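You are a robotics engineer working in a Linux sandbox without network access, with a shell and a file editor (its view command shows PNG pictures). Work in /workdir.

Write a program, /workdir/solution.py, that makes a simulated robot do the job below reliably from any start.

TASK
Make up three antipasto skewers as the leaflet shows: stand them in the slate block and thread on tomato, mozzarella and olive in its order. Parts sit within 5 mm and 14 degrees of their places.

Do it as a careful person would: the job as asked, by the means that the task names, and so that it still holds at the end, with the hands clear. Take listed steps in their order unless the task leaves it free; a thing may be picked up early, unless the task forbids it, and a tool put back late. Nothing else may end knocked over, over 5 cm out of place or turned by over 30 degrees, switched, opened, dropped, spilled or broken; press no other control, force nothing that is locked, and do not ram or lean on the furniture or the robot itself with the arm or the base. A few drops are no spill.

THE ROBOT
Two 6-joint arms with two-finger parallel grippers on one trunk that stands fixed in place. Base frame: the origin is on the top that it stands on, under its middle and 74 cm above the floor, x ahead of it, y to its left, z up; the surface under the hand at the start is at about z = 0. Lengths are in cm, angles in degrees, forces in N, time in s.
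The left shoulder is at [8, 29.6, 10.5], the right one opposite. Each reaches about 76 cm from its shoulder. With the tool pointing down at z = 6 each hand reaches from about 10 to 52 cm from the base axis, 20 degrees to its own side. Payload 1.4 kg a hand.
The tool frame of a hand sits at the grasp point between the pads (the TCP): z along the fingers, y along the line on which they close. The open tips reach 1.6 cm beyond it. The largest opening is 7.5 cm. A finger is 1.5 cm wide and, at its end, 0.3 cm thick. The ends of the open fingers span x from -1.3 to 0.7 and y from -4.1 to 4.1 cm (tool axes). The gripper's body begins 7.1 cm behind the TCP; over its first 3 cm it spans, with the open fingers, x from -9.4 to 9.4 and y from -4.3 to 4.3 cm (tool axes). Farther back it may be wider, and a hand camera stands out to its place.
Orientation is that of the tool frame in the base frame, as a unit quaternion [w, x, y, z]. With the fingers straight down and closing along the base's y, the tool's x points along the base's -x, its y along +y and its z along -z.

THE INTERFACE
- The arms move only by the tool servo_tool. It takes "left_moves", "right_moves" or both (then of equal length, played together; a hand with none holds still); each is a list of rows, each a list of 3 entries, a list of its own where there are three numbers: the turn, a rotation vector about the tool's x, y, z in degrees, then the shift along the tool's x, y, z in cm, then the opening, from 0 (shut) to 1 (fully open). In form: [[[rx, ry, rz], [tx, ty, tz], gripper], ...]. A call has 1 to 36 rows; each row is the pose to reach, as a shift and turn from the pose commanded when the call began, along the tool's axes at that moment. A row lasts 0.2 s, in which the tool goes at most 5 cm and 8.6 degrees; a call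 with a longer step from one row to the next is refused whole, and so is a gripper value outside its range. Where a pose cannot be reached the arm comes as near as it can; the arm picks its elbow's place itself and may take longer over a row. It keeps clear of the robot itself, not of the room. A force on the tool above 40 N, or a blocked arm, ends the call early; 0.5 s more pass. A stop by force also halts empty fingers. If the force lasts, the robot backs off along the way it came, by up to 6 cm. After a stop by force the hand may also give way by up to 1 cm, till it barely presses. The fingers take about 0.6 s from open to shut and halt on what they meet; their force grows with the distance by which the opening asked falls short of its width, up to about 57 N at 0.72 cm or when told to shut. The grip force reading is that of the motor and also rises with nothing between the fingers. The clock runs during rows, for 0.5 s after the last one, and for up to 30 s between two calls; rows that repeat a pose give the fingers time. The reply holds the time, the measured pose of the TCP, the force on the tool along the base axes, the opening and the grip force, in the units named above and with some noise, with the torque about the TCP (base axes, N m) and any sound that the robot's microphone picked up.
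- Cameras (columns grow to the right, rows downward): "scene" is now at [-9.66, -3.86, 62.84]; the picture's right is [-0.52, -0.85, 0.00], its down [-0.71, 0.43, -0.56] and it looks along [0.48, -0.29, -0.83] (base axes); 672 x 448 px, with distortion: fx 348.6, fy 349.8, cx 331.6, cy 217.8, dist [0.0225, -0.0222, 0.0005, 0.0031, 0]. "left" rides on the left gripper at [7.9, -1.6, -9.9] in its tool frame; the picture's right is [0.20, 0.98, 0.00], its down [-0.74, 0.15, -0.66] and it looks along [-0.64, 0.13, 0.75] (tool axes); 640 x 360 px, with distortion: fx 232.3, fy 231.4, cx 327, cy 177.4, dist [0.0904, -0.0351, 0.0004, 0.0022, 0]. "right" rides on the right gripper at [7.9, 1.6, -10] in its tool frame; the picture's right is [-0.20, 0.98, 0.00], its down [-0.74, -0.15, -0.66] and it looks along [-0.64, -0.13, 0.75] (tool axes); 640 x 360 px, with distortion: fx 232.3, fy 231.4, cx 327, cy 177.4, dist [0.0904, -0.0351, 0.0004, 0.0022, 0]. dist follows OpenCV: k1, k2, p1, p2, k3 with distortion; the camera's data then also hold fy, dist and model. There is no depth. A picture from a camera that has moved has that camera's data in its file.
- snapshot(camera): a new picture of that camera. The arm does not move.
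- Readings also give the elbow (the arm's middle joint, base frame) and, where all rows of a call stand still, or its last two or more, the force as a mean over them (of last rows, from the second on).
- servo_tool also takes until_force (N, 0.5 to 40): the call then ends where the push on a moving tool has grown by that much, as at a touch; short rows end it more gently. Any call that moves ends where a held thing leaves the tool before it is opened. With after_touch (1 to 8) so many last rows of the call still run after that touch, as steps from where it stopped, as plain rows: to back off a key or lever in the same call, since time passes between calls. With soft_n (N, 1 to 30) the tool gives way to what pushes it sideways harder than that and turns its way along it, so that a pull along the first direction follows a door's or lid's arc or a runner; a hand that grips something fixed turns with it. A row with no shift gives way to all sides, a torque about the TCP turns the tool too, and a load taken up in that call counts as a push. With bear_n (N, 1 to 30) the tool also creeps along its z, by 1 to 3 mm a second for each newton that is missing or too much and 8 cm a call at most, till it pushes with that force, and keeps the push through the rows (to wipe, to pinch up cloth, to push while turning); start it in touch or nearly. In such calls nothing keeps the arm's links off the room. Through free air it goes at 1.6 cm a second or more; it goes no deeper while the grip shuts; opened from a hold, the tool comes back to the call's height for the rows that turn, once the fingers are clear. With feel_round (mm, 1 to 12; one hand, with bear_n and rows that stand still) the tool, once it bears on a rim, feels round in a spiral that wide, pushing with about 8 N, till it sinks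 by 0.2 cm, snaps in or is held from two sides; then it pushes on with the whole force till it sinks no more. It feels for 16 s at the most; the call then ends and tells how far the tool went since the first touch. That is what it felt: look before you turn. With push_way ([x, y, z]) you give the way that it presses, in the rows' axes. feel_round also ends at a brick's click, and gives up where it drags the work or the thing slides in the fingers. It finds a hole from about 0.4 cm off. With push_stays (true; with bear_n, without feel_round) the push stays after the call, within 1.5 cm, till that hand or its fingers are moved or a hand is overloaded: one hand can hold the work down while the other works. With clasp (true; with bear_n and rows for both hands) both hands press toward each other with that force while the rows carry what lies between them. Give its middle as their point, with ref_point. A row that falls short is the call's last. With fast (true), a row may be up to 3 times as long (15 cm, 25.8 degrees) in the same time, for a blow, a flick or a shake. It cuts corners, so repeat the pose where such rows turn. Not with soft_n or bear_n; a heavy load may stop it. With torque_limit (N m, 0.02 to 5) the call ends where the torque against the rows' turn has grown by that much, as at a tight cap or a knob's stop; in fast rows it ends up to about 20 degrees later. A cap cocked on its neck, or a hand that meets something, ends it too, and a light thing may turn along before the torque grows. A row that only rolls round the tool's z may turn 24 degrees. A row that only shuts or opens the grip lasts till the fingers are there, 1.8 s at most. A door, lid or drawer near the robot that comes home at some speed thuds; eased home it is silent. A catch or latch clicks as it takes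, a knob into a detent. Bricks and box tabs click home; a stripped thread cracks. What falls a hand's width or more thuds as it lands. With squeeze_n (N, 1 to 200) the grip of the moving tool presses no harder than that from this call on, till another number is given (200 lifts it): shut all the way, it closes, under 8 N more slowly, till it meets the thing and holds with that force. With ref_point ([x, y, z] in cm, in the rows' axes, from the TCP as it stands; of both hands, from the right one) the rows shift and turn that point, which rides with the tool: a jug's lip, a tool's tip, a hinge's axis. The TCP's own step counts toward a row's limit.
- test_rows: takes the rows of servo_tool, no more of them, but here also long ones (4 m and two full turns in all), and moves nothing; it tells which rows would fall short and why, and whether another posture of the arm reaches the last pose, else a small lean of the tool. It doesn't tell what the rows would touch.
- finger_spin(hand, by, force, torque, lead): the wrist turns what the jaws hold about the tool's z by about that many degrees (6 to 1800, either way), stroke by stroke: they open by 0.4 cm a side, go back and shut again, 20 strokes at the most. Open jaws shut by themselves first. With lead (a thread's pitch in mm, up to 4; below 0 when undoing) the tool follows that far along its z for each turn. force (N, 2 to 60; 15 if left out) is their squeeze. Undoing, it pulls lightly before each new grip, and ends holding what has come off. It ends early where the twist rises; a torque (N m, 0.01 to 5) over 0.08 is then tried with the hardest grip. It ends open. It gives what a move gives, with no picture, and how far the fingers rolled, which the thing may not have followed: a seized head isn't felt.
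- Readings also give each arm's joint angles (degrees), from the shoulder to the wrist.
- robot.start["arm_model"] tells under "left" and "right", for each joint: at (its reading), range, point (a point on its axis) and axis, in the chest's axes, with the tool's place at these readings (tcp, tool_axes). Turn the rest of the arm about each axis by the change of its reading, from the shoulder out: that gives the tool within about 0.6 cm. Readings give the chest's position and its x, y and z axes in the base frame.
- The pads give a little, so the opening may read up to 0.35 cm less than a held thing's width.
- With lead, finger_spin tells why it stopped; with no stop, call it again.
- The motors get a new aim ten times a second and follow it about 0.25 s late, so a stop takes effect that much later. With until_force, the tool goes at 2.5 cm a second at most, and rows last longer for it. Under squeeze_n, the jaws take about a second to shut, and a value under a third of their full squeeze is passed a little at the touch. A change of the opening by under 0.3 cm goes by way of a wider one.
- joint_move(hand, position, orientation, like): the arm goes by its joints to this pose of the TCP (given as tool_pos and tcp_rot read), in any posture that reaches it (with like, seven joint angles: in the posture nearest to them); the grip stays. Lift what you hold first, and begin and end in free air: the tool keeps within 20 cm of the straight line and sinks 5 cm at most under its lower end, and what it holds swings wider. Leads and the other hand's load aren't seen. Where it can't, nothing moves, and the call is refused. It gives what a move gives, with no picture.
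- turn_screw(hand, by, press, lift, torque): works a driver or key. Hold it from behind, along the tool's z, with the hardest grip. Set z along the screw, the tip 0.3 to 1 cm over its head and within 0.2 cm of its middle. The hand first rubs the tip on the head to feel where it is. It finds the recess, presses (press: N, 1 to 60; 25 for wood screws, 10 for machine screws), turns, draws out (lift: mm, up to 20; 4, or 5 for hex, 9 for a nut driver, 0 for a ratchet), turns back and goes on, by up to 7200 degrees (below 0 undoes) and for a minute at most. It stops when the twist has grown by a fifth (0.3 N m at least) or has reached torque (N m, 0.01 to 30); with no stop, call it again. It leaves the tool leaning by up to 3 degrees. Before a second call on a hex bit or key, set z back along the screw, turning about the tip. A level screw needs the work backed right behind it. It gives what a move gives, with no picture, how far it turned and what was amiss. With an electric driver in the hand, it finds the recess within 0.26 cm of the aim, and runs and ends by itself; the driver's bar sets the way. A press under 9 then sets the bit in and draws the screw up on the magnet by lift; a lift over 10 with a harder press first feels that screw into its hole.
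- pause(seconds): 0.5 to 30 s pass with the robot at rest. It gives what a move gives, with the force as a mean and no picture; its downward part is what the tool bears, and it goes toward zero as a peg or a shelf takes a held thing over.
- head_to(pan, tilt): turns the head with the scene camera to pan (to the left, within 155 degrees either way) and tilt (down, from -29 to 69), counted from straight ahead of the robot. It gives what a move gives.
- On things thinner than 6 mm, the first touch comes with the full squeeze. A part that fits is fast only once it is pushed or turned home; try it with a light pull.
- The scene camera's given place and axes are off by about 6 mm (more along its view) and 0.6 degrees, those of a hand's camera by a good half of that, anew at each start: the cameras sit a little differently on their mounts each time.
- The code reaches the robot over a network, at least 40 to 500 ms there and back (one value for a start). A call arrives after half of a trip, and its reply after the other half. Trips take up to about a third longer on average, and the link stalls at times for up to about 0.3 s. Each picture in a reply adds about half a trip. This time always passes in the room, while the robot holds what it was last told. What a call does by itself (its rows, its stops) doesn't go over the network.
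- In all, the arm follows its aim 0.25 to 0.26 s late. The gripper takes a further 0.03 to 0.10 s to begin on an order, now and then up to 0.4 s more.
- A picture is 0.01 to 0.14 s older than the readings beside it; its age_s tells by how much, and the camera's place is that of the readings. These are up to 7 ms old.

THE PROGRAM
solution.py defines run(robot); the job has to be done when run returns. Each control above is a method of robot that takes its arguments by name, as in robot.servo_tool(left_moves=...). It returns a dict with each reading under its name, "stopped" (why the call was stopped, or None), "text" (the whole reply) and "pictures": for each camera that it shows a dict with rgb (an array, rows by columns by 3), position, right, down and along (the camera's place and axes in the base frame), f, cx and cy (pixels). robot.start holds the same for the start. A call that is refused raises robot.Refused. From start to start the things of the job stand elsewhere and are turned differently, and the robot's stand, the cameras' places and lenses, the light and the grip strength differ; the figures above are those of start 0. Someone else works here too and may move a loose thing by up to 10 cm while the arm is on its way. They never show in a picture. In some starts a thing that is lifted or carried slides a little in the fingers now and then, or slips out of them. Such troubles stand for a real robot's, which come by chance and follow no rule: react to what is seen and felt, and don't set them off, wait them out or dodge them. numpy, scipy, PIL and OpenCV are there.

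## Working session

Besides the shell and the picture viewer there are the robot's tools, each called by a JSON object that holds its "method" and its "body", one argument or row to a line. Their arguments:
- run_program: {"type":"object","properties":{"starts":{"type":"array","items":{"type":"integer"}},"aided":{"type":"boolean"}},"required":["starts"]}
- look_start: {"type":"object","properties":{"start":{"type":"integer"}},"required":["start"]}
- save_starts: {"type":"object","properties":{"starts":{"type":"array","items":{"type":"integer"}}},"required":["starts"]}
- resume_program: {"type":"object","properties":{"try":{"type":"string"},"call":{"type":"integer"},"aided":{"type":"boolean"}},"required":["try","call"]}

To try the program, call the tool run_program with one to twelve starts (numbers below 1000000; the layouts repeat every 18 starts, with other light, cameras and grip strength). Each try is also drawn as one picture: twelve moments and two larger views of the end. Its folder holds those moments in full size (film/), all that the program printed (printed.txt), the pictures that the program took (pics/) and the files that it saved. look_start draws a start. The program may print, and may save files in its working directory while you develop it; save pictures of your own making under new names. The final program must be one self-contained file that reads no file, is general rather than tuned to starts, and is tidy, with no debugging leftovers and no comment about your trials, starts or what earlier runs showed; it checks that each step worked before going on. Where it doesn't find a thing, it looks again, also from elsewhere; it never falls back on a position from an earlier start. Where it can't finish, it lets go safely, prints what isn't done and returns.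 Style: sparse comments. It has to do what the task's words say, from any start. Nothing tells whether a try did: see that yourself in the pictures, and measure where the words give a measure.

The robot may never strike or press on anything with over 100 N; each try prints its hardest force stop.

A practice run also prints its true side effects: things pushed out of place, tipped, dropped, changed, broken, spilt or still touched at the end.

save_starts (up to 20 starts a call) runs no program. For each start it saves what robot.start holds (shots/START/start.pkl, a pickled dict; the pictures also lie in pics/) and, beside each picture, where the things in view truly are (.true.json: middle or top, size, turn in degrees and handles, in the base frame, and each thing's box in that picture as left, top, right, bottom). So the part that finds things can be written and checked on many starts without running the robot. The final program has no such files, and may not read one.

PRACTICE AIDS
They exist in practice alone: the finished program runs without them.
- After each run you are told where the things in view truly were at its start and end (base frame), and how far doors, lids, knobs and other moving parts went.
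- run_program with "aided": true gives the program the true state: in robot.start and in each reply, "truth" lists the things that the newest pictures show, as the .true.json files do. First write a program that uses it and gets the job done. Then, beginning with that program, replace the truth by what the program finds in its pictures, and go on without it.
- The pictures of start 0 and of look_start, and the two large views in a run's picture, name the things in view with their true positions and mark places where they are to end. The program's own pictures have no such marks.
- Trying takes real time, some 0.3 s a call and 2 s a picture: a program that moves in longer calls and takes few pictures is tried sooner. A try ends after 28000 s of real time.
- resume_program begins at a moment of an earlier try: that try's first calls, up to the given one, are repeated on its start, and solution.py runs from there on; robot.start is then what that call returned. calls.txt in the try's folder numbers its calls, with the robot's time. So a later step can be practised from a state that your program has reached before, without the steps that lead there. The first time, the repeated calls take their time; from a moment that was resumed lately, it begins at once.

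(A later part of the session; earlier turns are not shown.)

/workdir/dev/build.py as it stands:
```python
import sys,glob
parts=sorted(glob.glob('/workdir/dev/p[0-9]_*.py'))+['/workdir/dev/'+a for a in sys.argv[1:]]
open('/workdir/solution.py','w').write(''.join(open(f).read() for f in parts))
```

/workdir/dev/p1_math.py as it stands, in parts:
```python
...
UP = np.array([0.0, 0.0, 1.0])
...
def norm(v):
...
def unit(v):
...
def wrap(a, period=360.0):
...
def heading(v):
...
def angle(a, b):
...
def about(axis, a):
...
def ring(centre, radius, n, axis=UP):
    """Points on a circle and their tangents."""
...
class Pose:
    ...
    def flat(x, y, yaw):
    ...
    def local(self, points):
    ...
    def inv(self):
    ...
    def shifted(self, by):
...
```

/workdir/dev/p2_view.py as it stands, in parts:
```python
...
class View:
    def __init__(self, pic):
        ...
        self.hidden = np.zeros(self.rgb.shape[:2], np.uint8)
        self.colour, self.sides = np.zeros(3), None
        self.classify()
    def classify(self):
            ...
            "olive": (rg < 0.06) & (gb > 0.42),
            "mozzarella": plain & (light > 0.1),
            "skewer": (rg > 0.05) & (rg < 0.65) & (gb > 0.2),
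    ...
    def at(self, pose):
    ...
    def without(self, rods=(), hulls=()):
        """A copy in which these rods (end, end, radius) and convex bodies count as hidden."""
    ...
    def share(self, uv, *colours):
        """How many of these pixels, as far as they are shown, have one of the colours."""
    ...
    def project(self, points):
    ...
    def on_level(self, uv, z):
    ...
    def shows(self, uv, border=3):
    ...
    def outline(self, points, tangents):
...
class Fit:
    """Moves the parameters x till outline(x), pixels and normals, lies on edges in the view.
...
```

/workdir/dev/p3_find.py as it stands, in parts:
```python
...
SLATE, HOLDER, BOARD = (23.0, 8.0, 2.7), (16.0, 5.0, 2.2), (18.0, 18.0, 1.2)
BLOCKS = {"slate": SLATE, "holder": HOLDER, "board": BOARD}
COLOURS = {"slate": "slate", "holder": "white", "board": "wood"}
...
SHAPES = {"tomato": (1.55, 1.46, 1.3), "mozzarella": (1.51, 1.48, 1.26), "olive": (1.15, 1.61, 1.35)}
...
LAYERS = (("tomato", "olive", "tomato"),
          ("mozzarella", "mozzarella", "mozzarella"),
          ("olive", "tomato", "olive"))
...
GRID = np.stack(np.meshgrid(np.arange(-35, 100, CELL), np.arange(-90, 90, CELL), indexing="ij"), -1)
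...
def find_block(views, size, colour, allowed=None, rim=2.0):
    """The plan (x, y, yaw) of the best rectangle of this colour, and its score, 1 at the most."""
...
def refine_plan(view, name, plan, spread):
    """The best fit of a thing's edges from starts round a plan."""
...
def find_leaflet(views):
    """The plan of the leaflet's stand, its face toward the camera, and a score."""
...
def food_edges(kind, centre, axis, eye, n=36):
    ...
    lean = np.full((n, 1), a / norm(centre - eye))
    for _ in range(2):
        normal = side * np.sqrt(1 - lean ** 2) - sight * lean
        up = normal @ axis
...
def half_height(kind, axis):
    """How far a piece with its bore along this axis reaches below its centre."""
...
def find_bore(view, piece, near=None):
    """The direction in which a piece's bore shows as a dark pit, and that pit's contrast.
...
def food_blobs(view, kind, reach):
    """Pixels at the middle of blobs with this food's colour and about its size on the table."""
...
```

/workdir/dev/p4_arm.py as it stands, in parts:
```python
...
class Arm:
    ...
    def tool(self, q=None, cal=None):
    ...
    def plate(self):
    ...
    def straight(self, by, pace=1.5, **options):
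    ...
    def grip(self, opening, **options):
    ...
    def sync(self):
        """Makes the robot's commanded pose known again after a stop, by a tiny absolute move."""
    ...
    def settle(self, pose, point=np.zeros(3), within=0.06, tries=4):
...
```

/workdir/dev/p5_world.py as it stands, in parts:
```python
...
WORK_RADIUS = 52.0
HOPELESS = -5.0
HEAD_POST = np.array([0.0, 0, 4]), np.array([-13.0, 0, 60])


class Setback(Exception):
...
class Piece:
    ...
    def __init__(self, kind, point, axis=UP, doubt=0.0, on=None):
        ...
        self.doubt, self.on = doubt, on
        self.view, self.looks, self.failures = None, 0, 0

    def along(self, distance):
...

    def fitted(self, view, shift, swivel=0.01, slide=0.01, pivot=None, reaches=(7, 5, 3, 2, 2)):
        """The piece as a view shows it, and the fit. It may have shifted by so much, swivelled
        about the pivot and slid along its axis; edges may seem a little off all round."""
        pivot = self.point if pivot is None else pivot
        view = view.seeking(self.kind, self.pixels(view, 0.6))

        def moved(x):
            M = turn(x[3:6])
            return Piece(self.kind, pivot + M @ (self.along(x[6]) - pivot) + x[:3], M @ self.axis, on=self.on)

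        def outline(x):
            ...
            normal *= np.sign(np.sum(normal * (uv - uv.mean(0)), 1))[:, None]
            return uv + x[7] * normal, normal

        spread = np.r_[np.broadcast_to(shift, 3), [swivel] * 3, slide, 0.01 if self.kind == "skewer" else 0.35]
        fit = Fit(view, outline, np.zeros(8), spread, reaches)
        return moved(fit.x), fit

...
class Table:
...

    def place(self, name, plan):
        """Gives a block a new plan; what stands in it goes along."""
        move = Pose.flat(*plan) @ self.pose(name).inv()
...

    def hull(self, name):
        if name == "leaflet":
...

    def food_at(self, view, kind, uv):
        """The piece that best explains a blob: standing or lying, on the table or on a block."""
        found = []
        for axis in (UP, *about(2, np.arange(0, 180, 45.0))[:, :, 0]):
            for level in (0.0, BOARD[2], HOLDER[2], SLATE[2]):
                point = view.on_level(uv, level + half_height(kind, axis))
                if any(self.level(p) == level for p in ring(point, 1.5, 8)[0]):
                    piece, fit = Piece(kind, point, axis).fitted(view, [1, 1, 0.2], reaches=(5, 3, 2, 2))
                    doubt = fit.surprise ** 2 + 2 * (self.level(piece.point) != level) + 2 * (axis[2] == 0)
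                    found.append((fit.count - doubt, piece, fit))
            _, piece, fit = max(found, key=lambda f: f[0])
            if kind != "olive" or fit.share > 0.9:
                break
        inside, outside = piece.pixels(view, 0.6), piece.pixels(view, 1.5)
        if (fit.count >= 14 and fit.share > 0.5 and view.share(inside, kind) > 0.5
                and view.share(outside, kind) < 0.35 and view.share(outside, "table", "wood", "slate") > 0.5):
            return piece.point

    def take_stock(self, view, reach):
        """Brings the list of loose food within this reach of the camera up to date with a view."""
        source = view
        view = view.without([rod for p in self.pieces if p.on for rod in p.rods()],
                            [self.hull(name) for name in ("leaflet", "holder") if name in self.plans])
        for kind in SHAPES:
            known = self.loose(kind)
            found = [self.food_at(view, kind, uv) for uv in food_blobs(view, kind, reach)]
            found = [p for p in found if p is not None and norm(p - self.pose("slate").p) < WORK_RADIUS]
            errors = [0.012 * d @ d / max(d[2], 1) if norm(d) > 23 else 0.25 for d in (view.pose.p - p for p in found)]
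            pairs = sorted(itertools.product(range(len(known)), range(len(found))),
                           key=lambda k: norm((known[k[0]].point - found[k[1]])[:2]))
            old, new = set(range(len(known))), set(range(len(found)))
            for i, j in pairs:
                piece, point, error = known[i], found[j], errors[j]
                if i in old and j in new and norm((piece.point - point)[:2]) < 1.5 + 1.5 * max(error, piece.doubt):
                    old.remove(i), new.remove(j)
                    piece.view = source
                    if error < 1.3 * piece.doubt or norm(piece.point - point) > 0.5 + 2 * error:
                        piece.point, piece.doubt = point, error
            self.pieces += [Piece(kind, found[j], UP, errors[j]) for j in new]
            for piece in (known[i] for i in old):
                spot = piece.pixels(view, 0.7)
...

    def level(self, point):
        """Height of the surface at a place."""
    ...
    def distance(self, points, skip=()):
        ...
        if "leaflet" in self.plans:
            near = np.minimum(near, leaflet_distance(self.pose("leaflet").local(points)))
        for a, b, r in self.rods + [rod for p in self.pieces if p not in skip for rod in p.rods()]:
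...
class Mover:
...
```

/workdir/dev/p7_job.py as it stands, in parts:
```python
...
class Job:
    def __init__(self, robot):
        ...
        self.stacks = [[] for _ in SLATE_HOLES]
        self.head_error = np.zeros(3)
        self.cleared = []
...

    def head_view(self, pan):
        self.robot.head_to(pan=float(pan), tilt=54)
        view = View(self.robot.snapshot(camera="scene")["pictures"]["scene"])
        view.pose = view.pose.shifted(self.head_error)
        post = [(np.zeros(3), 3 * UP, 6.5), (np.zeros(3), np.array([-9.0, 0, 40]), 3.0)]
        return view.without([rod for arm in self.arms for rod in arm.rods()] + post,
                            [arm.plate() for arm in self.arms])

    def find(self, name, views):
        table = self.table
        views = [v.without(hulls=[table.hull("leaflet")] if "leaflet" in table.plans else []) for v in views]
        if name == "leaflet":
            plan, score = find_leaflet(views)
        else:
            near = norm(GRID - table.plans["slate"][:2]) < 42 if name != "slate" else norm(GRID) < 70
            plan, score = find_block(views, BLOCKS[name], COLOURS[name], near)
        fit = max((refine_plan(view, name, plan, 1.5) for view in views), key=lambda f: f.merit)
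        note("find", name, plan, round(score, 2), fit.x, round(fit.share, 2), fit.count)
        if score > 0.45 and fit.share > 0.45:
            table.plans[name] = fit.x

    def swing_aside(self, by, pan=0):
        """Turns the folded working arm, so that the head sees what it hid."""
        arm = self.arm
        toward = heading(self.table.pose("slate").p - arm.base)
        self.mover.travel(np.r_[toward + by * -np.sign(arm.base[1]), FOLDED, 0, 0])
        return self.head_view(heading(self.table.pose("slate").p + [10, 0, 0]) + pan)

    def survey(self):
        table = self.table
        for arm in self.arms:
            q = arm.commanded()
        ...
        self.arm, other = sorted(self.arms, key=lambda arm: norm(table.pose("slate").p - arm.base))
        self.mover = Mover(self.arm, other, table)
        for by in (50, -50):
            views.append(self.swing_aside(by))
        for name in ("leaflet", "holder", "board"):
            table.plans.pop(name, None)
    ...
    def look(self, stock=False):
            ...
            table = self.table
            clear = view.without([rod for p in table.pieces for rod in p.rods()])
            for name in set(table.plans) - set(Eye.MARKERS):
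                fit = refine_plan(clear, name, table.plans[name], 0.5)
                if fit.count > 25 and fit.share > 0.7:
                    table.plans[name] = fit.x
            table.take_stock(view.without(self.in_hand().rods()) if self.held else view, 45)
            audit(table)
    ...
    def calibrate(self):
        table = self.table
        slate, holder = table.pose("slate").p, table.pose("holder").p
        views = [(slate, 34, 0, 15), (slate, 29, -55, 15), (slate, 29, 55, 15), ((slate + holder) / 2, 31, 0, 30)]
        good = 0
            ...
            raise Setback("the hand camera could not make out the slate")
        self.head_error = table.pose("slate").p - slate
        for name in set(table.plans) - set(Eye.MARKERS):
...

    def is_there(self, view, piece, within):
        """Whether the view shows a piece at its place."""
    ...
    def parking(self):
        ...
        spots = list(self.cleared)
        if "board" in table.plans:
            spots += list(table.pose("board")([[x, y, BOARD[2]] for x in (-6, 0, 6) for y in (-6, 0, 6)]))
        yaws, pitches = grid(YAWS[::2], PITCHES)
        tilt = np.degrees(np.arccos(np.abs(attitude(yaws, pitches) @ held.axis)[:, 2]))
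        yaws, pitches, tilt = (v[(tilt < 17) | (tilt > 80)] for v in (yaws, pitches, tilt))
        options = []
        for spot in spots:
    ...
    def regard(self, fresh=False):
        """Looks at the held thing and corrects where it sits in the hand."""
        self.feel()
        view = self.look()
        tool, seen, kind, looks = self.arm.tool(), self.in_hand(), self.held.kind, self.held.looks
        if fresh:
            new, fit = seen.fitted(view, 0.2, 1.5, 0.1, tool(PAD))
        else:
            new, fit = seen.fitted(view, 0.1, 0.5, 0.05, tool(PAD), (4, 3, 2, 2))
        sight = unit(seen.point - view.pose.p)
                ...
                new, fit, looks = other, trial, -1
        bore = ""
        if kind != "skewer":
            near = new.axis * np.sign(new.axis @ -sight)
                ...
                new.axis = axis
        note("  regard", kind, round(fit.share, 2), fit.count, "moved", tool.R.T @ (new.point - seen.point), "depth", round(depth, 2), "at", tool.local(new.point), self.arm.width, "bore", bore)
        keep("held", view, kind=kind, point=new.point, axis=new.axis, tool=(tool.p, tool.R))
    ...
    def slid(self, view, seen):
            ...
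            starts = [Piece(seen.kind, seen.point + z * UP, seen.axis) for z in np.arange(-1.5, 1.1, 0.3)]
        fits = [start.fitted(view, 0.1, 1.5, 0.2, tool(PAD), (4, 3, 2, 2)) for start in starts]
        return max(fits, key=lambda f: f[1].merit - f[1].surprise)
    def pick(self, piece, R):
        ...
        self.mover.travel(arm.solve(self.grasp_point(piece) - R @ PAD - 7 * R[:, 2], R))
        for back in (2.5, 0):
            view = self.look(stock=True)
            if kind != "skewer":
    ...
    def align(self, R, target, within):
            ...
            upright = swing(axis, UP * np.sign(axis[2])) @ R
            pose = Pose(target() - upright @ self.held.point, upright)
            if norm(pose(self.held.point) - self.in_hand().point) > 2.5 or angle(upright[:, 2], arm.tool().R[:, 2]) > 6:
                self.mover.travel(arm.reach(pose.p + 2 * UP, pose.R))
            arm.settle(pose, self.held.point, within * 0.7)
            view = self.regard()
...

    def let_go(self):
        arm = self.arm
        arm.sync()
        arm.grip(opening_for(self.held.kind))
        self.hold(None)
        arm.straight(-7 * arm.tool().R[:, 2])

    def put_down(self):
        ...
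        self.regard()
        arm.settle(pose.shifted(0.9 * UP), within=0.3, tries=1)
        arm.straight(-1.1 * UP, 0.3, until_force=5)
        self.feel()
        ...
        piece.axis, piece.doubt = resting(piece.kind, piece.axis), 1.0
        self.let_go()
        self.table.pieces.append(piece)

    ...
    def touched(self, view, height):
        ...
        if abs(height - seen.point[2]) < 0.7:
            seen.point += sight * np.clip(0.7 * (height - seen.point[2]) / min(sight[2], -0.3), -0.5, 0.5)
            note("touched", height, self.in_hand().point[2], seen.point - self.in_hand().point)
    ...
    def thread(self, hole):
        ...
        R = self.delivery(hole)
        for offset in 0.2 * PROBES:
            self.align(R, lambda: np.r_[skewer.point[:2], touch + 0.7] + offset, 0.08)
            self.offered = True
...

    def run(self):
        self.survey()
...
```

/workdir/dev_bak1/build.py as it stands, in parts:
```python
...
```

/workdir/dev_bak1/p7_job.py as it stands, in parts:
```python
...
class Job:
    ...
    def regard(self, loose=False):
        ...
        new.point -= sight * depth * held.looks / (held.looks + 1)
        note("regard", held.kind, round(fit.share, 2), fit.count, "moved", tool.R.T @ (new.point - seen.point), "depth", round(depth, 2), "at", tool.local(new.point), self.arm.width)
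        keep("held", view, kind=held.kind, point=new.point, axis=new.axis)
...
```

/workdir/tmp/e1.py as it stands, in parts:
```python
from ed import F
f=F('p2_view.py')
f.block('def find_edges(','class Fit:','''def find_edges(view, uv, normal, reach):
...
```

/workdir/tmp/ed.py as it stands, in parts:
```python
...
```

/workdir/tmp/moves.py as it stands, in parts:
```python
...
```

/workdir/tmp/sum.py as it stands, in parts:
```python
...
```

View /workdir/tmp/a.png

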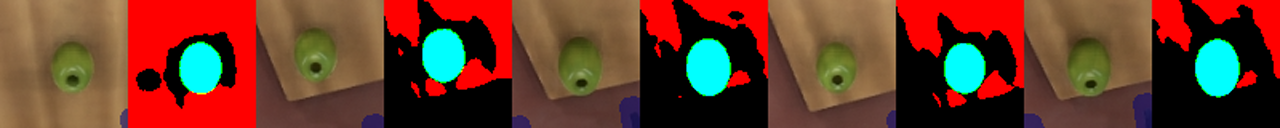

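```bash
cd /workdir && cat > tmp/e3.py <<'EOF'
from ed import F
f=F('p2_view.py')
f.sub('''"mozzarella": plain & (light > 0.1),''','''"mozzarella": plain & (light > -0.1),''')
f.save()

f=F('p5_world.py')
f.sub('''    def fitted(self, view, shift, swivel=0.01, slide=0.01, pivot=None, reaches=(7, 5, 3, 2, 2)):
        """The piece as a view shows it, and the fit. It may have shifted by so much, swivelled
        about the pivot and slid along its axis; edges may seem a little off all round."""
        pivot = self.point if pivot is None else pivot
''','''    def fitted(self, view, shift, swivel=0.01, slide=0.01, depth=0.01, pivot=None, reaches=(7, 5, 3, 2, 2)):
        """The piece as a view shows it, and the fit. It may have shifted by so much, swivelled about the
        pivot, and slid along its axis and the line of sight; edges may seem a little off all round."""
        pivot = self.point if pivot is None else pivot
        sight = unit(self.point - view.pose.p)
''')
f.sub('''pivot + M @ (self.along(x[6]) - pivot) + x[:3], M @ self.axis, on=self.on)''','''pivot + M @ (self.along(x[6]) - pivot) + x[:3] + x[7] * sight, M @ self.axis, on=self.on)''')
f.sub('''return uv + x[7] * normal, normal''','''return uv + x[8] * normal, normal''')
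f.sub('''        spread = np.r_[np.broadcast_to(shift, 3), [swivel] * 3, slide, 0.01 if self.kind == "skewer" else 0.35]
        fit = Fit(view, outline, np.zeros(8), spread, reaches)
''','''        blur = 0.01 if self.kind == "skewer" else 0.35
        spread = np.r_[np.broadcast_to(shift, 3), np.broadcast_to(swivel, 3), slide, depth, blur]
        fit = Fit(view, outline, np.zeros(9), spread, reaches)
''')
f.block('    def food_at(','    def level(','''    def food_at(self, view, kind, uv):
        """The piece that best explains a blob: standing or lying, on the table or on a block."""
        found = []
        for axis in (UP, *about(2, np.arange(0, 180, 36.0))[:, :, 0]):
            for level in (0.0, BOARD[2], HOLDER[2], SLATE[2]):
                point = view.on_level(uv, level + half_height(kind, axis))
                if any(self.level(p) == level for p in ring(point, 1.5, 8)[0]):
                    piece, fit = Piece(kind, point, axis).fitted(view, [1, 1, 0.2], [0.01, 0.01, 20], reaches=(5, 3, 2, 2))
                    doubt = fit.surprise ** 2 + 2 * (self.level(piece.point) != level) + 2 * (axis[2] == 0)
                    found.append((fit.count - doubt, piece, fit))
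            _, piece, fit = max(found, key=lambda f: f[0])
            if kind != "olive" or fit.share > 0.93:
                break
        inside, outside = piece.pixels(view, 0.6), piece.pixels(view, 1.5)
        if (fit.count >= 14 and fit.share > 0.5 and view.share(inside, kind) > 0.5
                and view.share(outside, kind) < 0.35 and view.share(outside, *GROUNDS) > 0.5):
            gap = view.pose.p - piece.point
            piece.doubt = 0.012 * gap @ gap / max(gap[2], 1) if norm(gap) > 23 else 0.25
            return piece

    def take_stock(self, view, reach):
        """Brings the list of loose food within this reach of the camera up to date with a view."""
        source = view
        view = view.without([rod for p in self.pieces if p.on for rod in p.rods()],
                            [self.hull(name) for name in ("leaflet", "holder") if name in self.plans])
        for kind in SHAPES:
            known = self.loose(kind)
            found = [self.food_at(view, kind, uv) for uv in food_blobs(view, kind, reach)]
            found = [p for p in found if p and norm(p.point - self.pose("slate").p) < WORK_RADIUS]
            for old, new in sorted(itertools.product(known, found), key=lambda k: norm((k[0].point - k[1].point)[:2])):
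                gap = old.point - new.point
                if old in known and new in found and norm(gap[:2]) < 1.5 + 1.5 * max(old.doubt, new.doubt):
                    known.remove(old)
                    found.remove(new)
                    old.view, old.outline_axis = source, new.axis
                    if new.doubt < 1.3 * old.doubt or norm(gap) > 0.5 + 2 * new.doubt:
                        old.point, old.doubt = new.point, new.doubt
            self.pieces += [Piece(kind, p.point, UP, p.doubt) for p in found]
            for piece in known:
                spot = piece.pixels(view, 0.7)
                if (norm(piece.point - view.pose.p) < reach and view.shows(spot).all()
                        and view.share(spot, *GROUNDS) - view.share(spot, kind) > 0.75):
                    self.pieces.remove(piece)

''')
f.sub('''        self.view, self.looks, self.failures = None, 0, 0
''','''        self.view = self.outline_axis = None
        self.looks = self.failures = 0
''')
f.sub('''HOPELESS = -5.0
''','''HOPELESS = -5.0
GROUNDS = ("table", "skewer", "slate")
''')
f.sub('''leaflet_distance(self.pose("leaflet").local(points)))''','''leaflet_distance(self.pose("leaflet").local(points)) - 0.7)''')
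f.sub('''    def place(self, name, plan):
''','''    def shift(self, move):
        """Moves all that is known but slate and holder, and what stands in them."""
        for name in {"board", "leaflet"} & set(self.plans):
            self.plans[name] = (move @ self.pose(name)).plan()
        for piece in self.pieces:
            if piece.on is None:
                piece.point = move(piece.point)

    def place(self, name, plan):
''')
f.save()

f=F('p7_job.py')
f.sub('''self.head_error = np.zeros(3)''','''self.head_error = Pose.flat(0, 0, 0)''')
f.block('    def head_view(','    def swing_aside(','''    def head_view(self, pan):
        self.robot.head_to(pan=float(pan), tilt=54)
        view = View(self.robot.snapshot(camera="scene")["pictures"]["scene"])
        post = [(np.zeros(3), 3 * UP, 6.5), (np.zeros(3), np.array([-9.0, 0, 40]), 3.0)]
        view = view.without([rod for arm in self.arms for rod in arm.rods()] + post, [arm.plate() for arm in self.arms])
        return self.anchored(view.at(self.head_error @ view.pose))

    def anchored(self, view):
        """A head view moved so that it shows the slate at its known place, if it shows it well."""
        table, view.weight = self.table, 0.5
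        if "slate" in table.plans:
            fit = refine_plan(view.without([rod for p in table.pieces for rod in p.rods()]), "slate", table.plans["slate"], 1.5)
            note("    anchor", fit.count, fit.seen, fit.x - table.plans["slate"])
            if fit.count > 70 and fit.share > 0.7:
                view.pose, view.weight = table.pose("slate") @ Pose.flat(*fit.x).inv() @ view.pose, 1.0
        return view

    def find(self, name, views):
        table = self.table
        views = [v.without(hulls=[table.hull("leaflet")] if "leaflet" in table.plans else []) for v in views]
        if name == "leaflet":
            plan, score = find_leaflet(views)
        else:
            near = norm(GRID - table.plans["slate"][:2]) < 42 if name != "slate" else norm(GRID) < 70
            plan, score = find_block(views, BLOCKS[name], COLOURS[name], near)
        fit, _ = max(((refine_plan(v, name, plan, 1.5), v.weight) for v in views), key=lambda f: f[0].merit * f[1])
        note("find", name, plan, round(score, 2), fit.x, round(fit.share, 2), fit.count)
        if score > 0.45 and fit.share > 0.45:
            table.plans[name] = fit.x

''')
f.sub('''        self.mover = Mover(self.arm, other, table)
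        for by in (50, -50):
            views.append(self.swing_aside(by))
''','''        self.mover = Mover(self.arm, other, table)
        views = [self.anchored(view) for view in views] + [self.swing_aside(by) for by in (50, -50)]
''')
f.sub('''            clear = view.without([rod for p in table.pieces for rod in p.rods()])
            for name in set(table.plans) - set(Eye.MARKERS):
                fit = refine_plan(clear, name, table.plans[name], 0.5)
                if fit.count > 25 and fit.share > 0.7:
                    table.plans[name] = fit.x
''','''            if "board" in table.plans:
                clear = view.without([rod for p in table.pieces for rod in p.rods()])
                fit = refine_plan(clear, "board", table.plans["board"], 0.7)
                if fit.count > 55 and fit.share > 0.72:
                    table.plans["board"] = fit.x
''')
f.sub('''        slate, holder = table.pose("slate").p, table.pose("holder").p
''','''        first = table.pose("slate")
        slate, holder = first.p, table.pose("holder").p
''')
f.block('''        self.head_error = table.pose("slate").p - slate''','''    def is_there(''','''        self.head_error = table.pose("slate") @ first.inv()
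        table.shift(self.head_error)
        audit(table)

    def examine(self, piece):
        """Finds how a piece's bore runs, by its dark mouth or by a lying olive's outline."""
        for yaw, pitch in ((0, 12), (75, 25), (-75, 25), (40, 35), (-40, 35), (0, 35)):
            view = self.view_from(piece.point, 21, yaw, pitch)
            if piece not in self.table.pieces:
                raise Setback(f"the {piece.kind} is no longer where it was")
            if piece.view is not view:
                self.track(view, piece, 0.6)
            axis, dark = find_bore(view, piece)
            note("examine", piece.kind, piece.view is view, piece.point, axis, round(dark, 2), piece.outline_axis, true_near(piece.kind, piece.point))
            keep("examine", view, kind=piece.kind, point=piece.point, axis=axis if dark > 0.75 or piece.view is not view else piece.outline_axis)
            lying = piece.view is view and abs(piece.outline_axis[2]) < 0.5
            if dark > 0.75 or lying:
                piece.axis = resting(piece.kind, piece.outline_axis if lying and (dark < 0.75 or abs(axis[2]) < 0.87) else axis)
                return
        raise Setback(f"the bore of the {piece.kind} could not be seen")

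    def track(self, view, piece, spread):
        """Follows a piece in a close view, and gives how much too high it seems, as the arm may be off here."""
        lying = piece.kind == "olive" and abs(piece.axis[2]) < 0.5
        if piece.kind == "skewer":
            new, fit = piece.fitted(view, [spread, spread, 0.01])
        else:
            piece.point = view.on_level(view.project(piece.point), self.table.level(piece.point) + half_height(piece.kind, piece.axis))
            new, fit = piece.fitted(view, spread, [0.01, 0.01, 10 if lying else 0.01], depth=0.4)
        coloured = piece.kind == "skewer" or view.share(new.pixels(view, 0.6), piece.kind) > 0.4
        note("track", piece.kind, fit.count, fit.seen, coloured, new.point - piece.point, new.point, angle(new.axis, piece.axis).round(), true_near(piece.kind, piece.point))
        keep("track", view, kind=piece.kind, point=new.point, axis=new.axis, on=piece.on)
        if piece not in self.table.pieces or fit.seen >= 12 and (fit.share < 0.5 or not coloured):
            raise Setback(f"the {piece.kind} is no longer where it was")
        rise = np.clip(new.point[2] - piece.point[2], -0.35, 0.8)
        if fit.count >= 12:
            piece.point[:2], piece.axis = view.on_level(view.project(new.point), piece.point[2] + rise)[:2], new.axis
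        return rise

''')
f.sub('''seen.fitted(view, 0.2, 1.5, 0.1, tool(PAD))''','''seen.fitted(view, 0.2, 1.5, 0.1, pivot=tool(PAD))''')
f.sub('''seen.fitted(view, 0.1, 0.5, 0.05, tool(PAD), (4, 3, 2, 2))''','''seen.fitted(view, 0.1, 0.5, 0.05, pivot=tool(PAD), reaches=(4, 3, 2, 2))''')
f.sub('''start.fitted(view, 0.1, 1.5, 0.2, tool(PAD), (4, 3, 2, 2))''','''start.fitted(view, 0.1, 1.5, 0.2, pivot=tool(PAD), reaches=(4, 3, 2, 2))''')
f.block('''        bore = ""
''','''        note("  regard"''','')
f.sub(''', self.arm.width, "bore", bore)''',''', self.arm.width)''')
f.block('''        for back in (2.5, 0):
''','''        self.feel()
        self.table.pieces.remove(piece)''','''        for back, spread in ((2.5, 0.4), (0, 0.2)):
            before = heading(piece.axis)
            rise = self.track(self.look(stock=True), piece, spread) * UP
            if abs(piece.axis[2]) < 0.5:
                R = about(2, wrap(heading(piece.axis) - before, 180)) @ R
            if self.grasp_room(piece, R[None])[0] < 0:
                raise Setback(f"something is in the way of the {kind}")
            goal = self.grasp_point(piece) + rise - R @ PAD - back * R[:, 2]
            stopped = arm.straight(goal - arm.tool().p) if back else arm.settle(Pose(goal, R), within=0.12, tries=3)
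            if stopped:
                raise Setback(f"the hand was stopped before the {kind}: {stopped}")
        arm.grip(0, squeeze_n=200 if kind == "skewer" else 10)
        self.hold(piece.seen_from(arm.tool().shifted(-rise)))
''')
f.sub('''            pose = Pose(target() - upright @ self.held.point, upright)
''','''            pose = Pose(target() - upright @ self.held.point, upright)
            if self.rooms(pose.p, pose.R, arm.width + 0.1, self.table.standing(target()))[0] < 0.2:
                raise Setback(f"the {self.held.kind} sits badly in the hand")
''')
f.sub('''arm.straight(-1.1 * UP, 0.3, until_force=5)''','''arm.straight(-1.5 * UP, 0.3, until_force=5)''')
f.sub('''seen.point += sight * np.clip(0.7 * (height - seen.point[2]) / min(sight[2], -0.3), -0.5, 0.5)''','''seen.point += sight * 0.8 * (seen.point[2] - height)''')
f.sub('''        for offset in 0.2 * PROBES:
            self.align(R, lambda: np.r_[skewer.point[:2], touch + 0.7] + offset, 0.08)''','''        for _ in range(2):
            self.align(R, lambda: np.r_[skewer.point[:2], touch + 0.7], 0.08)''')
f.save()
f=F('p5_world.py')
f.sub('''    def hull(self, name):''','''    def standing(self, point):
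        """The skewer in the slate under a point, and what is on it."""
        return [p for p in self.pieces if p.on == "slate" and norm((p.point - point)[:2]) < 2]

    def hull(self, name):''').save()
f=F('p2_view.py')
f.sub('''self.colour, self.sides = np.zeros(3), None''','''self.colour, self.sides, self.weight = np.zeros(3), None, 0.5''').save()
f=F('p7_job.py')
f.sub('''        table, view.weight = self.table, 0.5
''','''        table = self.table
''').save()
EOF
PYTHONPATH=$PYTHONPATH:tmp python3 tmp/e3.py && python3 dev/build.py xbase.py && python3 -c "import solution"
```

```text
(no output)
```

```bash
cd /workdir && grep -n "def track\|def anchored\|def standing\|def shift" dev/*.py && ls -la solution.py && ls runs | tail -3
```

```text
dev/p1_math.py:113:    def shifted(self, by):
dev/p5_world.py:95:    def shift(self, move):
dev/p5_world.py:114:    def standing(self, point):
dev/p7_job.py:55:    def anchored(self, view):
dev/p7_job.py:167:    def track(self, view, piece, spread):
-rw-r--r-- 1 agent agent 83975 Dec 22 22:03 solution.py
019_start2
019_start5
019_start7
```

```bash
cd /workdir && cat > tmp/e4.py <<'EOF'
from ed import F
f=F('p7_job.py')
f.block('    def run(self):',None,'''    def inspect(self):
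        """Strikes from the stacks whatever food no last look shows in its place."""
        unseen = [piece for stack in self.stacks for piece in stack[1:]]
        for yaw in (0, 50, -50, 90, -90):
            if unseen:
                with contextlib.suppress(Setback):
                    view = self.view_from(self.table.pose("slate").p + 8 * UP, 27, yaw, 40, stock=False)
                    for piece in list(unseen):
                        nearer = [p for p in self.table.pieces if norm(p.point - view.pose.p) < norm(piece.point - view.pose.p)]
                        clear = view.without([rod for p in nearer if p.kind != "skewer" for rod in p.rods()])
                        if clear.share(piece.pixels(view, 0.6), piece.kind) > 0.5:
                            unseen.remove(piece)
                    note("inspect", len(unseen))
        return unseen

    def withdraw(self):
        """Puts down what is held and folds the arm away."""
        with contextlib.suppress(Setback):
            if self.held:
                self.put_down()
        for by in (50, -50, 0):
            with contextlib.suppress(Setback):
                self.swing_aside(by)
                return

    def run(self):
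        steps = [(kind, hole) for layer in (("skewer",) * 3, *LAYERS) for hole, kind in enumerate(layer)]
        try:
            self.survey()
            self.calibrate()
            while steps:
                self.place(*steps[0])
                del steps[0]
            unseen = self.inspect()
            if unseen:
                raise Setback("the last look did not show in place: " + ", ".join(p.kind for p in unseen))
            print("All three skewers are made up.")
            note("DONE")
        except (Setback, self.robot.Refused) as why:
            print("Not done:", why)
            note("NOT DONE", why)
            for kind, hole in steps:
                print(f"  still missing: {kind} at hole {hole + 1}")
        if self.mover:
            self.withdraw()
''')
f.sub('''"""Strikes from the stacks whatever food no last look shows in its place."""''','''"""The threaded pieces that no last look shows in their place."""''')
f.save()
EOF
PYTHONPATH=$PYTHONPATH:tmp python3 tmp/e4.py && python3 dev/build.py xbase.py && python3 -c "import solution"
```

```text
(no output)
```

{"method": "run_program", "body": {
  "starts": [2],
  "aided": true
}}

```text
start 2: the program ran to its end; ended at 610 s after 416 calls; force stops 0; side effects: none; picture: runs/020_start2/film.png
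truly, at the start (base frame, cm): cherry tomato middle [42.3, -13.9, 1.3], turned 142.0 degrees; mozzarella ball middle [13.2, 3.5, 1.3], turned 167.0 degrees; pitted olive middle [19.1, -11.9, 2.6], turned 40.0 degrees; buffet skewer middle [52.7, -43.5, 7.3], turned -45.0 degrees; pitted olive middle [35.9, -10.7, 1.1], turned 156.0 degrees; mozzarella ball middle [10.2, -16.7, 1.3], turned -103.0 degrees; cherry tomato middle [32.2, -1.6, 1.3], turned -136.0 degrees; buffet skewer middle [56.6, -47.4, 7.3], turned -45.0 degrees; cherry tomato middle [29.1, 3.3, 1.3], turned -138.0 degrees; mozzarella ball middle [18.4, -23.1, 1.3], turned -180.0 degrees; pitted olive middle [4.7, -12.4, 1.4], turned -178.0 degrees; mozzarella tub middle [38.0, 30.9, 3.8], turned -54.0 degrees; slate block middle [36.4, -27.2, 1.4], turned -45.0 degrees; green olives jar middle [27.9, 42.1, 8.0], turned -38.0 degrees; beech board middle [21.2, -8.5, 0.6], turned -45.0 degrees; leaflet middle [65.1, -7.5, 13.3], turned -56.0 degrees
truly, at the end (base frame, cm): pitted olive middle [36.5, -27.2, 6.0], turned -8.0 degrees; buffet skewer middle [36.4, -27.2, 7.7], turned -24.0 degrees; pitted olive middle [31.2, -21.8, 11.1], turned -83.0 degrees; mozzarella ball middle [31.2, -21.8, 8.5], turned -128.0 degrees; buffet skewer middle [31.1, -21.9, 7.7], turned -7.0 degrees; cherry tomato middle [36.3, -27.1, 11.1], turned 161.0 degrees; mozzarella ball middle [36.6, -27.2, 8.6], turned -173.0 degrees; green olives jar middle [27.9, 42.1, 8.0], turned -38.0 degrees; mozzarella tub middle [38.0, 30.9, 3.8], turned -54.0 degrees; beech board middle [21.2, -8.9, 0.6], turned -43.0 degrees; slate block middle [36.4, -27.2, 1.4], turned -45.0 degrees
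All three skewers are made up.
```

```bash
cd /workdir && python3 tmp/sum.py 020; PYTHONPATH=$PYTHONPATH:tmp python3 tmp/moves.py 020; grep -E " anchor | find |examine|  grasp |inspect" runs/020_start2/out.txt | cut -c1-200; grep audit runs/020_start2/out.txt | sed -n '1p;6p;$p'
```

```text
== 020_start2 placed 12 ['416 cpu 108.236074026 pictures 119'] aligns 23
    112 SETBACK the tomato is no longer where it was
    354 parking 1.98 [30.11 -8.21  3.04] [ 0.74  0.67 -0.07] [-1.   -0.   -0.02]
    375 parking 4.15 [25.31 -3.77  3.34] [-0.08  0.04 -1.  ] [-0.71 -0.    0.71]
020_start2 beech board between 378 386 [21.2 -8.5  0.6 -4.5] [21.2 -8.9  0.6 -4.3]
8 find leaflet [ 66.   -8.  -55.5] 0.81 [ 65.14  -8.04 -56.26] 0.78 88
8 find slate [ 36.  -27.5 136. ] 0.87 [ 35.68 -27.46 134.87] 1.0 202
8     anchor 134 134 [ 0.25 -0.12  0.12]
8     anchor 27 27 [ 0.54 -0.03  0.12]
8     anchor 202 203 [ 0. -0. -0.]
11     anchor 19 26 [ 0.12 -0.03  0.7 ]
14     anchor 199 203 [ 0.09 -0.08  0.05]
14 find leaflet [ 66.    -7.5  -56.75] 0.84 [ 64.91  -7.92 -56.36] 0.76 91
14 find holder [ 51.5 -43.5 136. ] 0.79 [ 51.79 -43.7  134.58] 0.82 86
14 find board [20.5 -9.  44. ] 0.91 [20.61 -8.98 44.76] 0.57 72
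27   grasp skewer [ 49.15 -39.57   0.6 ] lean 20.0 pitch 20.0 yaw 0.0 2.16
53   grasp skewer [ 52.87 -43.5    0.6 ] lean 25.0 pitch 25.0 yaw 0.0 2.06
76   grasp skewer [ 56.67 -47.39   0.6 ] lean 30.0 pitch 30.0 yaw 0.0 1.96
109 examine tomato True [29.65  3.84  1.35] [-0.05 -0.06  1.  ] 1.01 [-0. -0.  1.] (array([29.1,  3.3,  1.3]), 0)
110   grasp tomato [29.65  3.84  1.35] lean 20.0 pitch 20.0 yaw 0.0 2.16
117     anchor 39 43 [ 0.17 -0.13  0.03]
120     anchor 128 131 [ 0.19 -0.12  0.08]
124 examine tomato True [32.75 -1.15  1.36] [-0.06 -0.06  1.  ] 1.27 [-0. -0.  1.] (array([32.2, -1.6,  1.3]), 0)
125   grasp tomato [32.75 -1.15  1.36] lean 20.0 pitch 20.0 yaw -0.0 2.16
149 examine olive True [ 19.5  -11.64   2.59] [-0.06 -0.04  1.  ] 1.2 [0. 0. 1.] (array([ 19.1, -11.9,   2.6]), 0)
150   grasp olive [ 19.5  -11.64   2.59] lean 20.0 pitch 20.0 yaw 0.0 2.16
175 examine tomato True [ 42.67 -13.59   1.31] [-0.08 -0.04  1.  ] 1.32 [-0. -0.  1.] (array([ 42.3, -13.9,   1.3]), 0)
176   grasp tomato [ 42.67 -13.59   1.31] lean 20.0 pitch 20.0 yaw 0.0 2.16
210 examine mozzarella True [13.6   4.26  1.34] [-0.06 -0.08  1.  ] 1.25 [-0. -0.  1.] (array([13.2,  3.5,  1.3]), 0)
211   grasp mozzarella [13.6   4.26  1.34] lean 20.0 pitch 20.0 yaw 0.0 2.16
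234 examine mozzarella True [ 18.77 -22.84   1.2 ] [-0.06 -0.03  1.  ] 1.36 [-0. -0.  1.] (array([ 18.4, -23.1,   1.3]), 0)
235   grasp mozzarella [ 18.77 -22.84   1.2 ] lean 20.0 pitch 20.0 yaw -30.0 2.04
257 examine mozzarella True [ 10.61 -16.43   1.22] [-0.03 -0.05  1.  ] 1.06 [-0. -0.  1.] (array([ 10.2, -16.7,   1.3]), 0)
258   grasp mozzarella [ 10.61 -16.43   1.22] lean 20.0 pitch 20.0 yaw -30.0 2.04
285 examine olive True [  4.92 -11.72   1.41] [-0.01 -0.05  1.  ] 1.42 [0. 0. 1.] (array([  4.7, -12.4,   1.4]), 0)
286   grasp olive [  4.92 -11.72   1.41] lean 20.0 pitch 20.0 yaw -20.0 2.08
313 examine tomato True [32.96 10.1   1.41] [-0.05 -0.06  1.  ] 1.33 [-0. -0.  1.] (array([32.5,  9.5,  1.3]), 0)
314   grasp tomato [32.96 10.1   1.41] lean 20.0 pitch 20.0 yaw 0.0 2.16
344 examine olive True [ 36.19 -10.53   1.2 ] [-0.56 -0.15  0.82] 0.06 [0.29 0.96 0.  ] (array([ 35.9, -10.7,   1.1]), 94)
345   grasp olive [ 36.19 -10.53   1.2 ] lean -90.0 pitch 0.0 yaw 41.0 0.89
365 examine olive True [30.16 -8.15  2.32] [-0.74 -0.66  0.16] 0.45 [0.71 0.7  0.  ] (array([29.9, -8.3,  2.3]), 86)
366   grasp olive [30.16 -8.15  2.32] lean -45.0 pitch 45.0 yaw 3.0 2.27
386 examine olive True [25.74 -4.19  2.57] [-0.04 -0.02  1.  ] 1.3 [0. 0. 1.] (array([25.4, -4.4,  2.6]), 0)
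387   grasp olive [25.74 -4.19  2.57] lean 20.0 pitch 20.0 yaw 0.0 2.16
413 inspect 0
416     anchor 40 42 [ 0.31 -0.24 -0.38]
26       audit slate [0.44 0.06] -0.3 board [ 0.61 -0.12] -0.4 [3, 3, 3]
78       audit slate [0.25 0.08] -0.3 leaflet [ 1.02 -0.18] -0.5 [3, 3, 3]
391       audit slate [0.21 0.14] -0.3 board [0.12 0.27] -1.2 [0, 0, 1]
```

View /workdir/runs/020_start2/film.png

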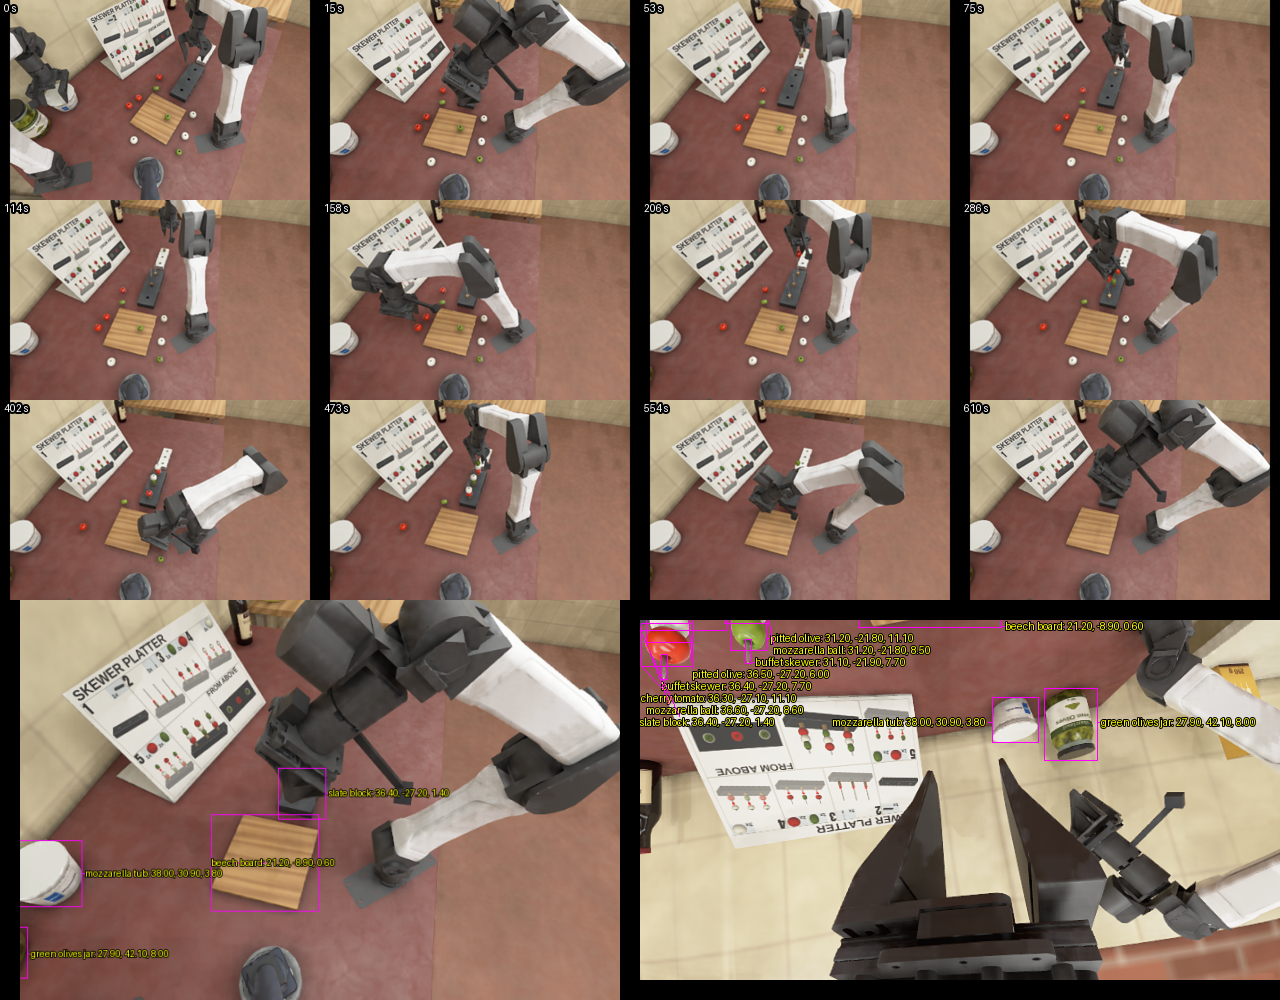

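```bash
cd /workdir && cat > tmp/e5.py <<'EOF'
from ed import F
f=F('p7_job.py')
f.sub('''for by in (50, -50, 0):''','''for by in (-50, 50, 0):''')
f.sub('''    def let_go(self):
        arm = self.arm
        arm.sync()
        arm.grip(opening_for(self.held.kind))
        self.hold(None)
        arm.straight(-7 * arm.tool().R[:, 2])
''','''    def let_go(self, away):
        arm = self.arm
        arm.sync()
        arm.grip(opening_for(self.held.kind))
        self.hold(None)
        arm.straight(away)
''')
f.sub('''arm.settle(pose.shifted(0.9 * UP), within=0.3, tries=1)
        arm.straight(-1.5 * UP, 0.3, until_force=5)''','''arm.settle(pose.shifted(1.4 * UP), within=0.3, tries=1)
        arm.straight(-1.7 * UP, 0.3, until_force=5)''')
f.sub('''        self.let_go()
        self.table.pieces.append(piece)''','''        self.let_go(5 * UP)
        self.table.pieces.append(piece)''')
f.sub('''                    self.let_go()
''','''                    self.let_go(-7 * self.arm.tool().R[:, 2])
''')
f.save()
EOF
PYTHONPATH=$PYTHONPATH:tmp python3 tmp/e5.py && python3 dev/build.py xbase.py && python3 -c "import solution"
```

```text
(no output)
```

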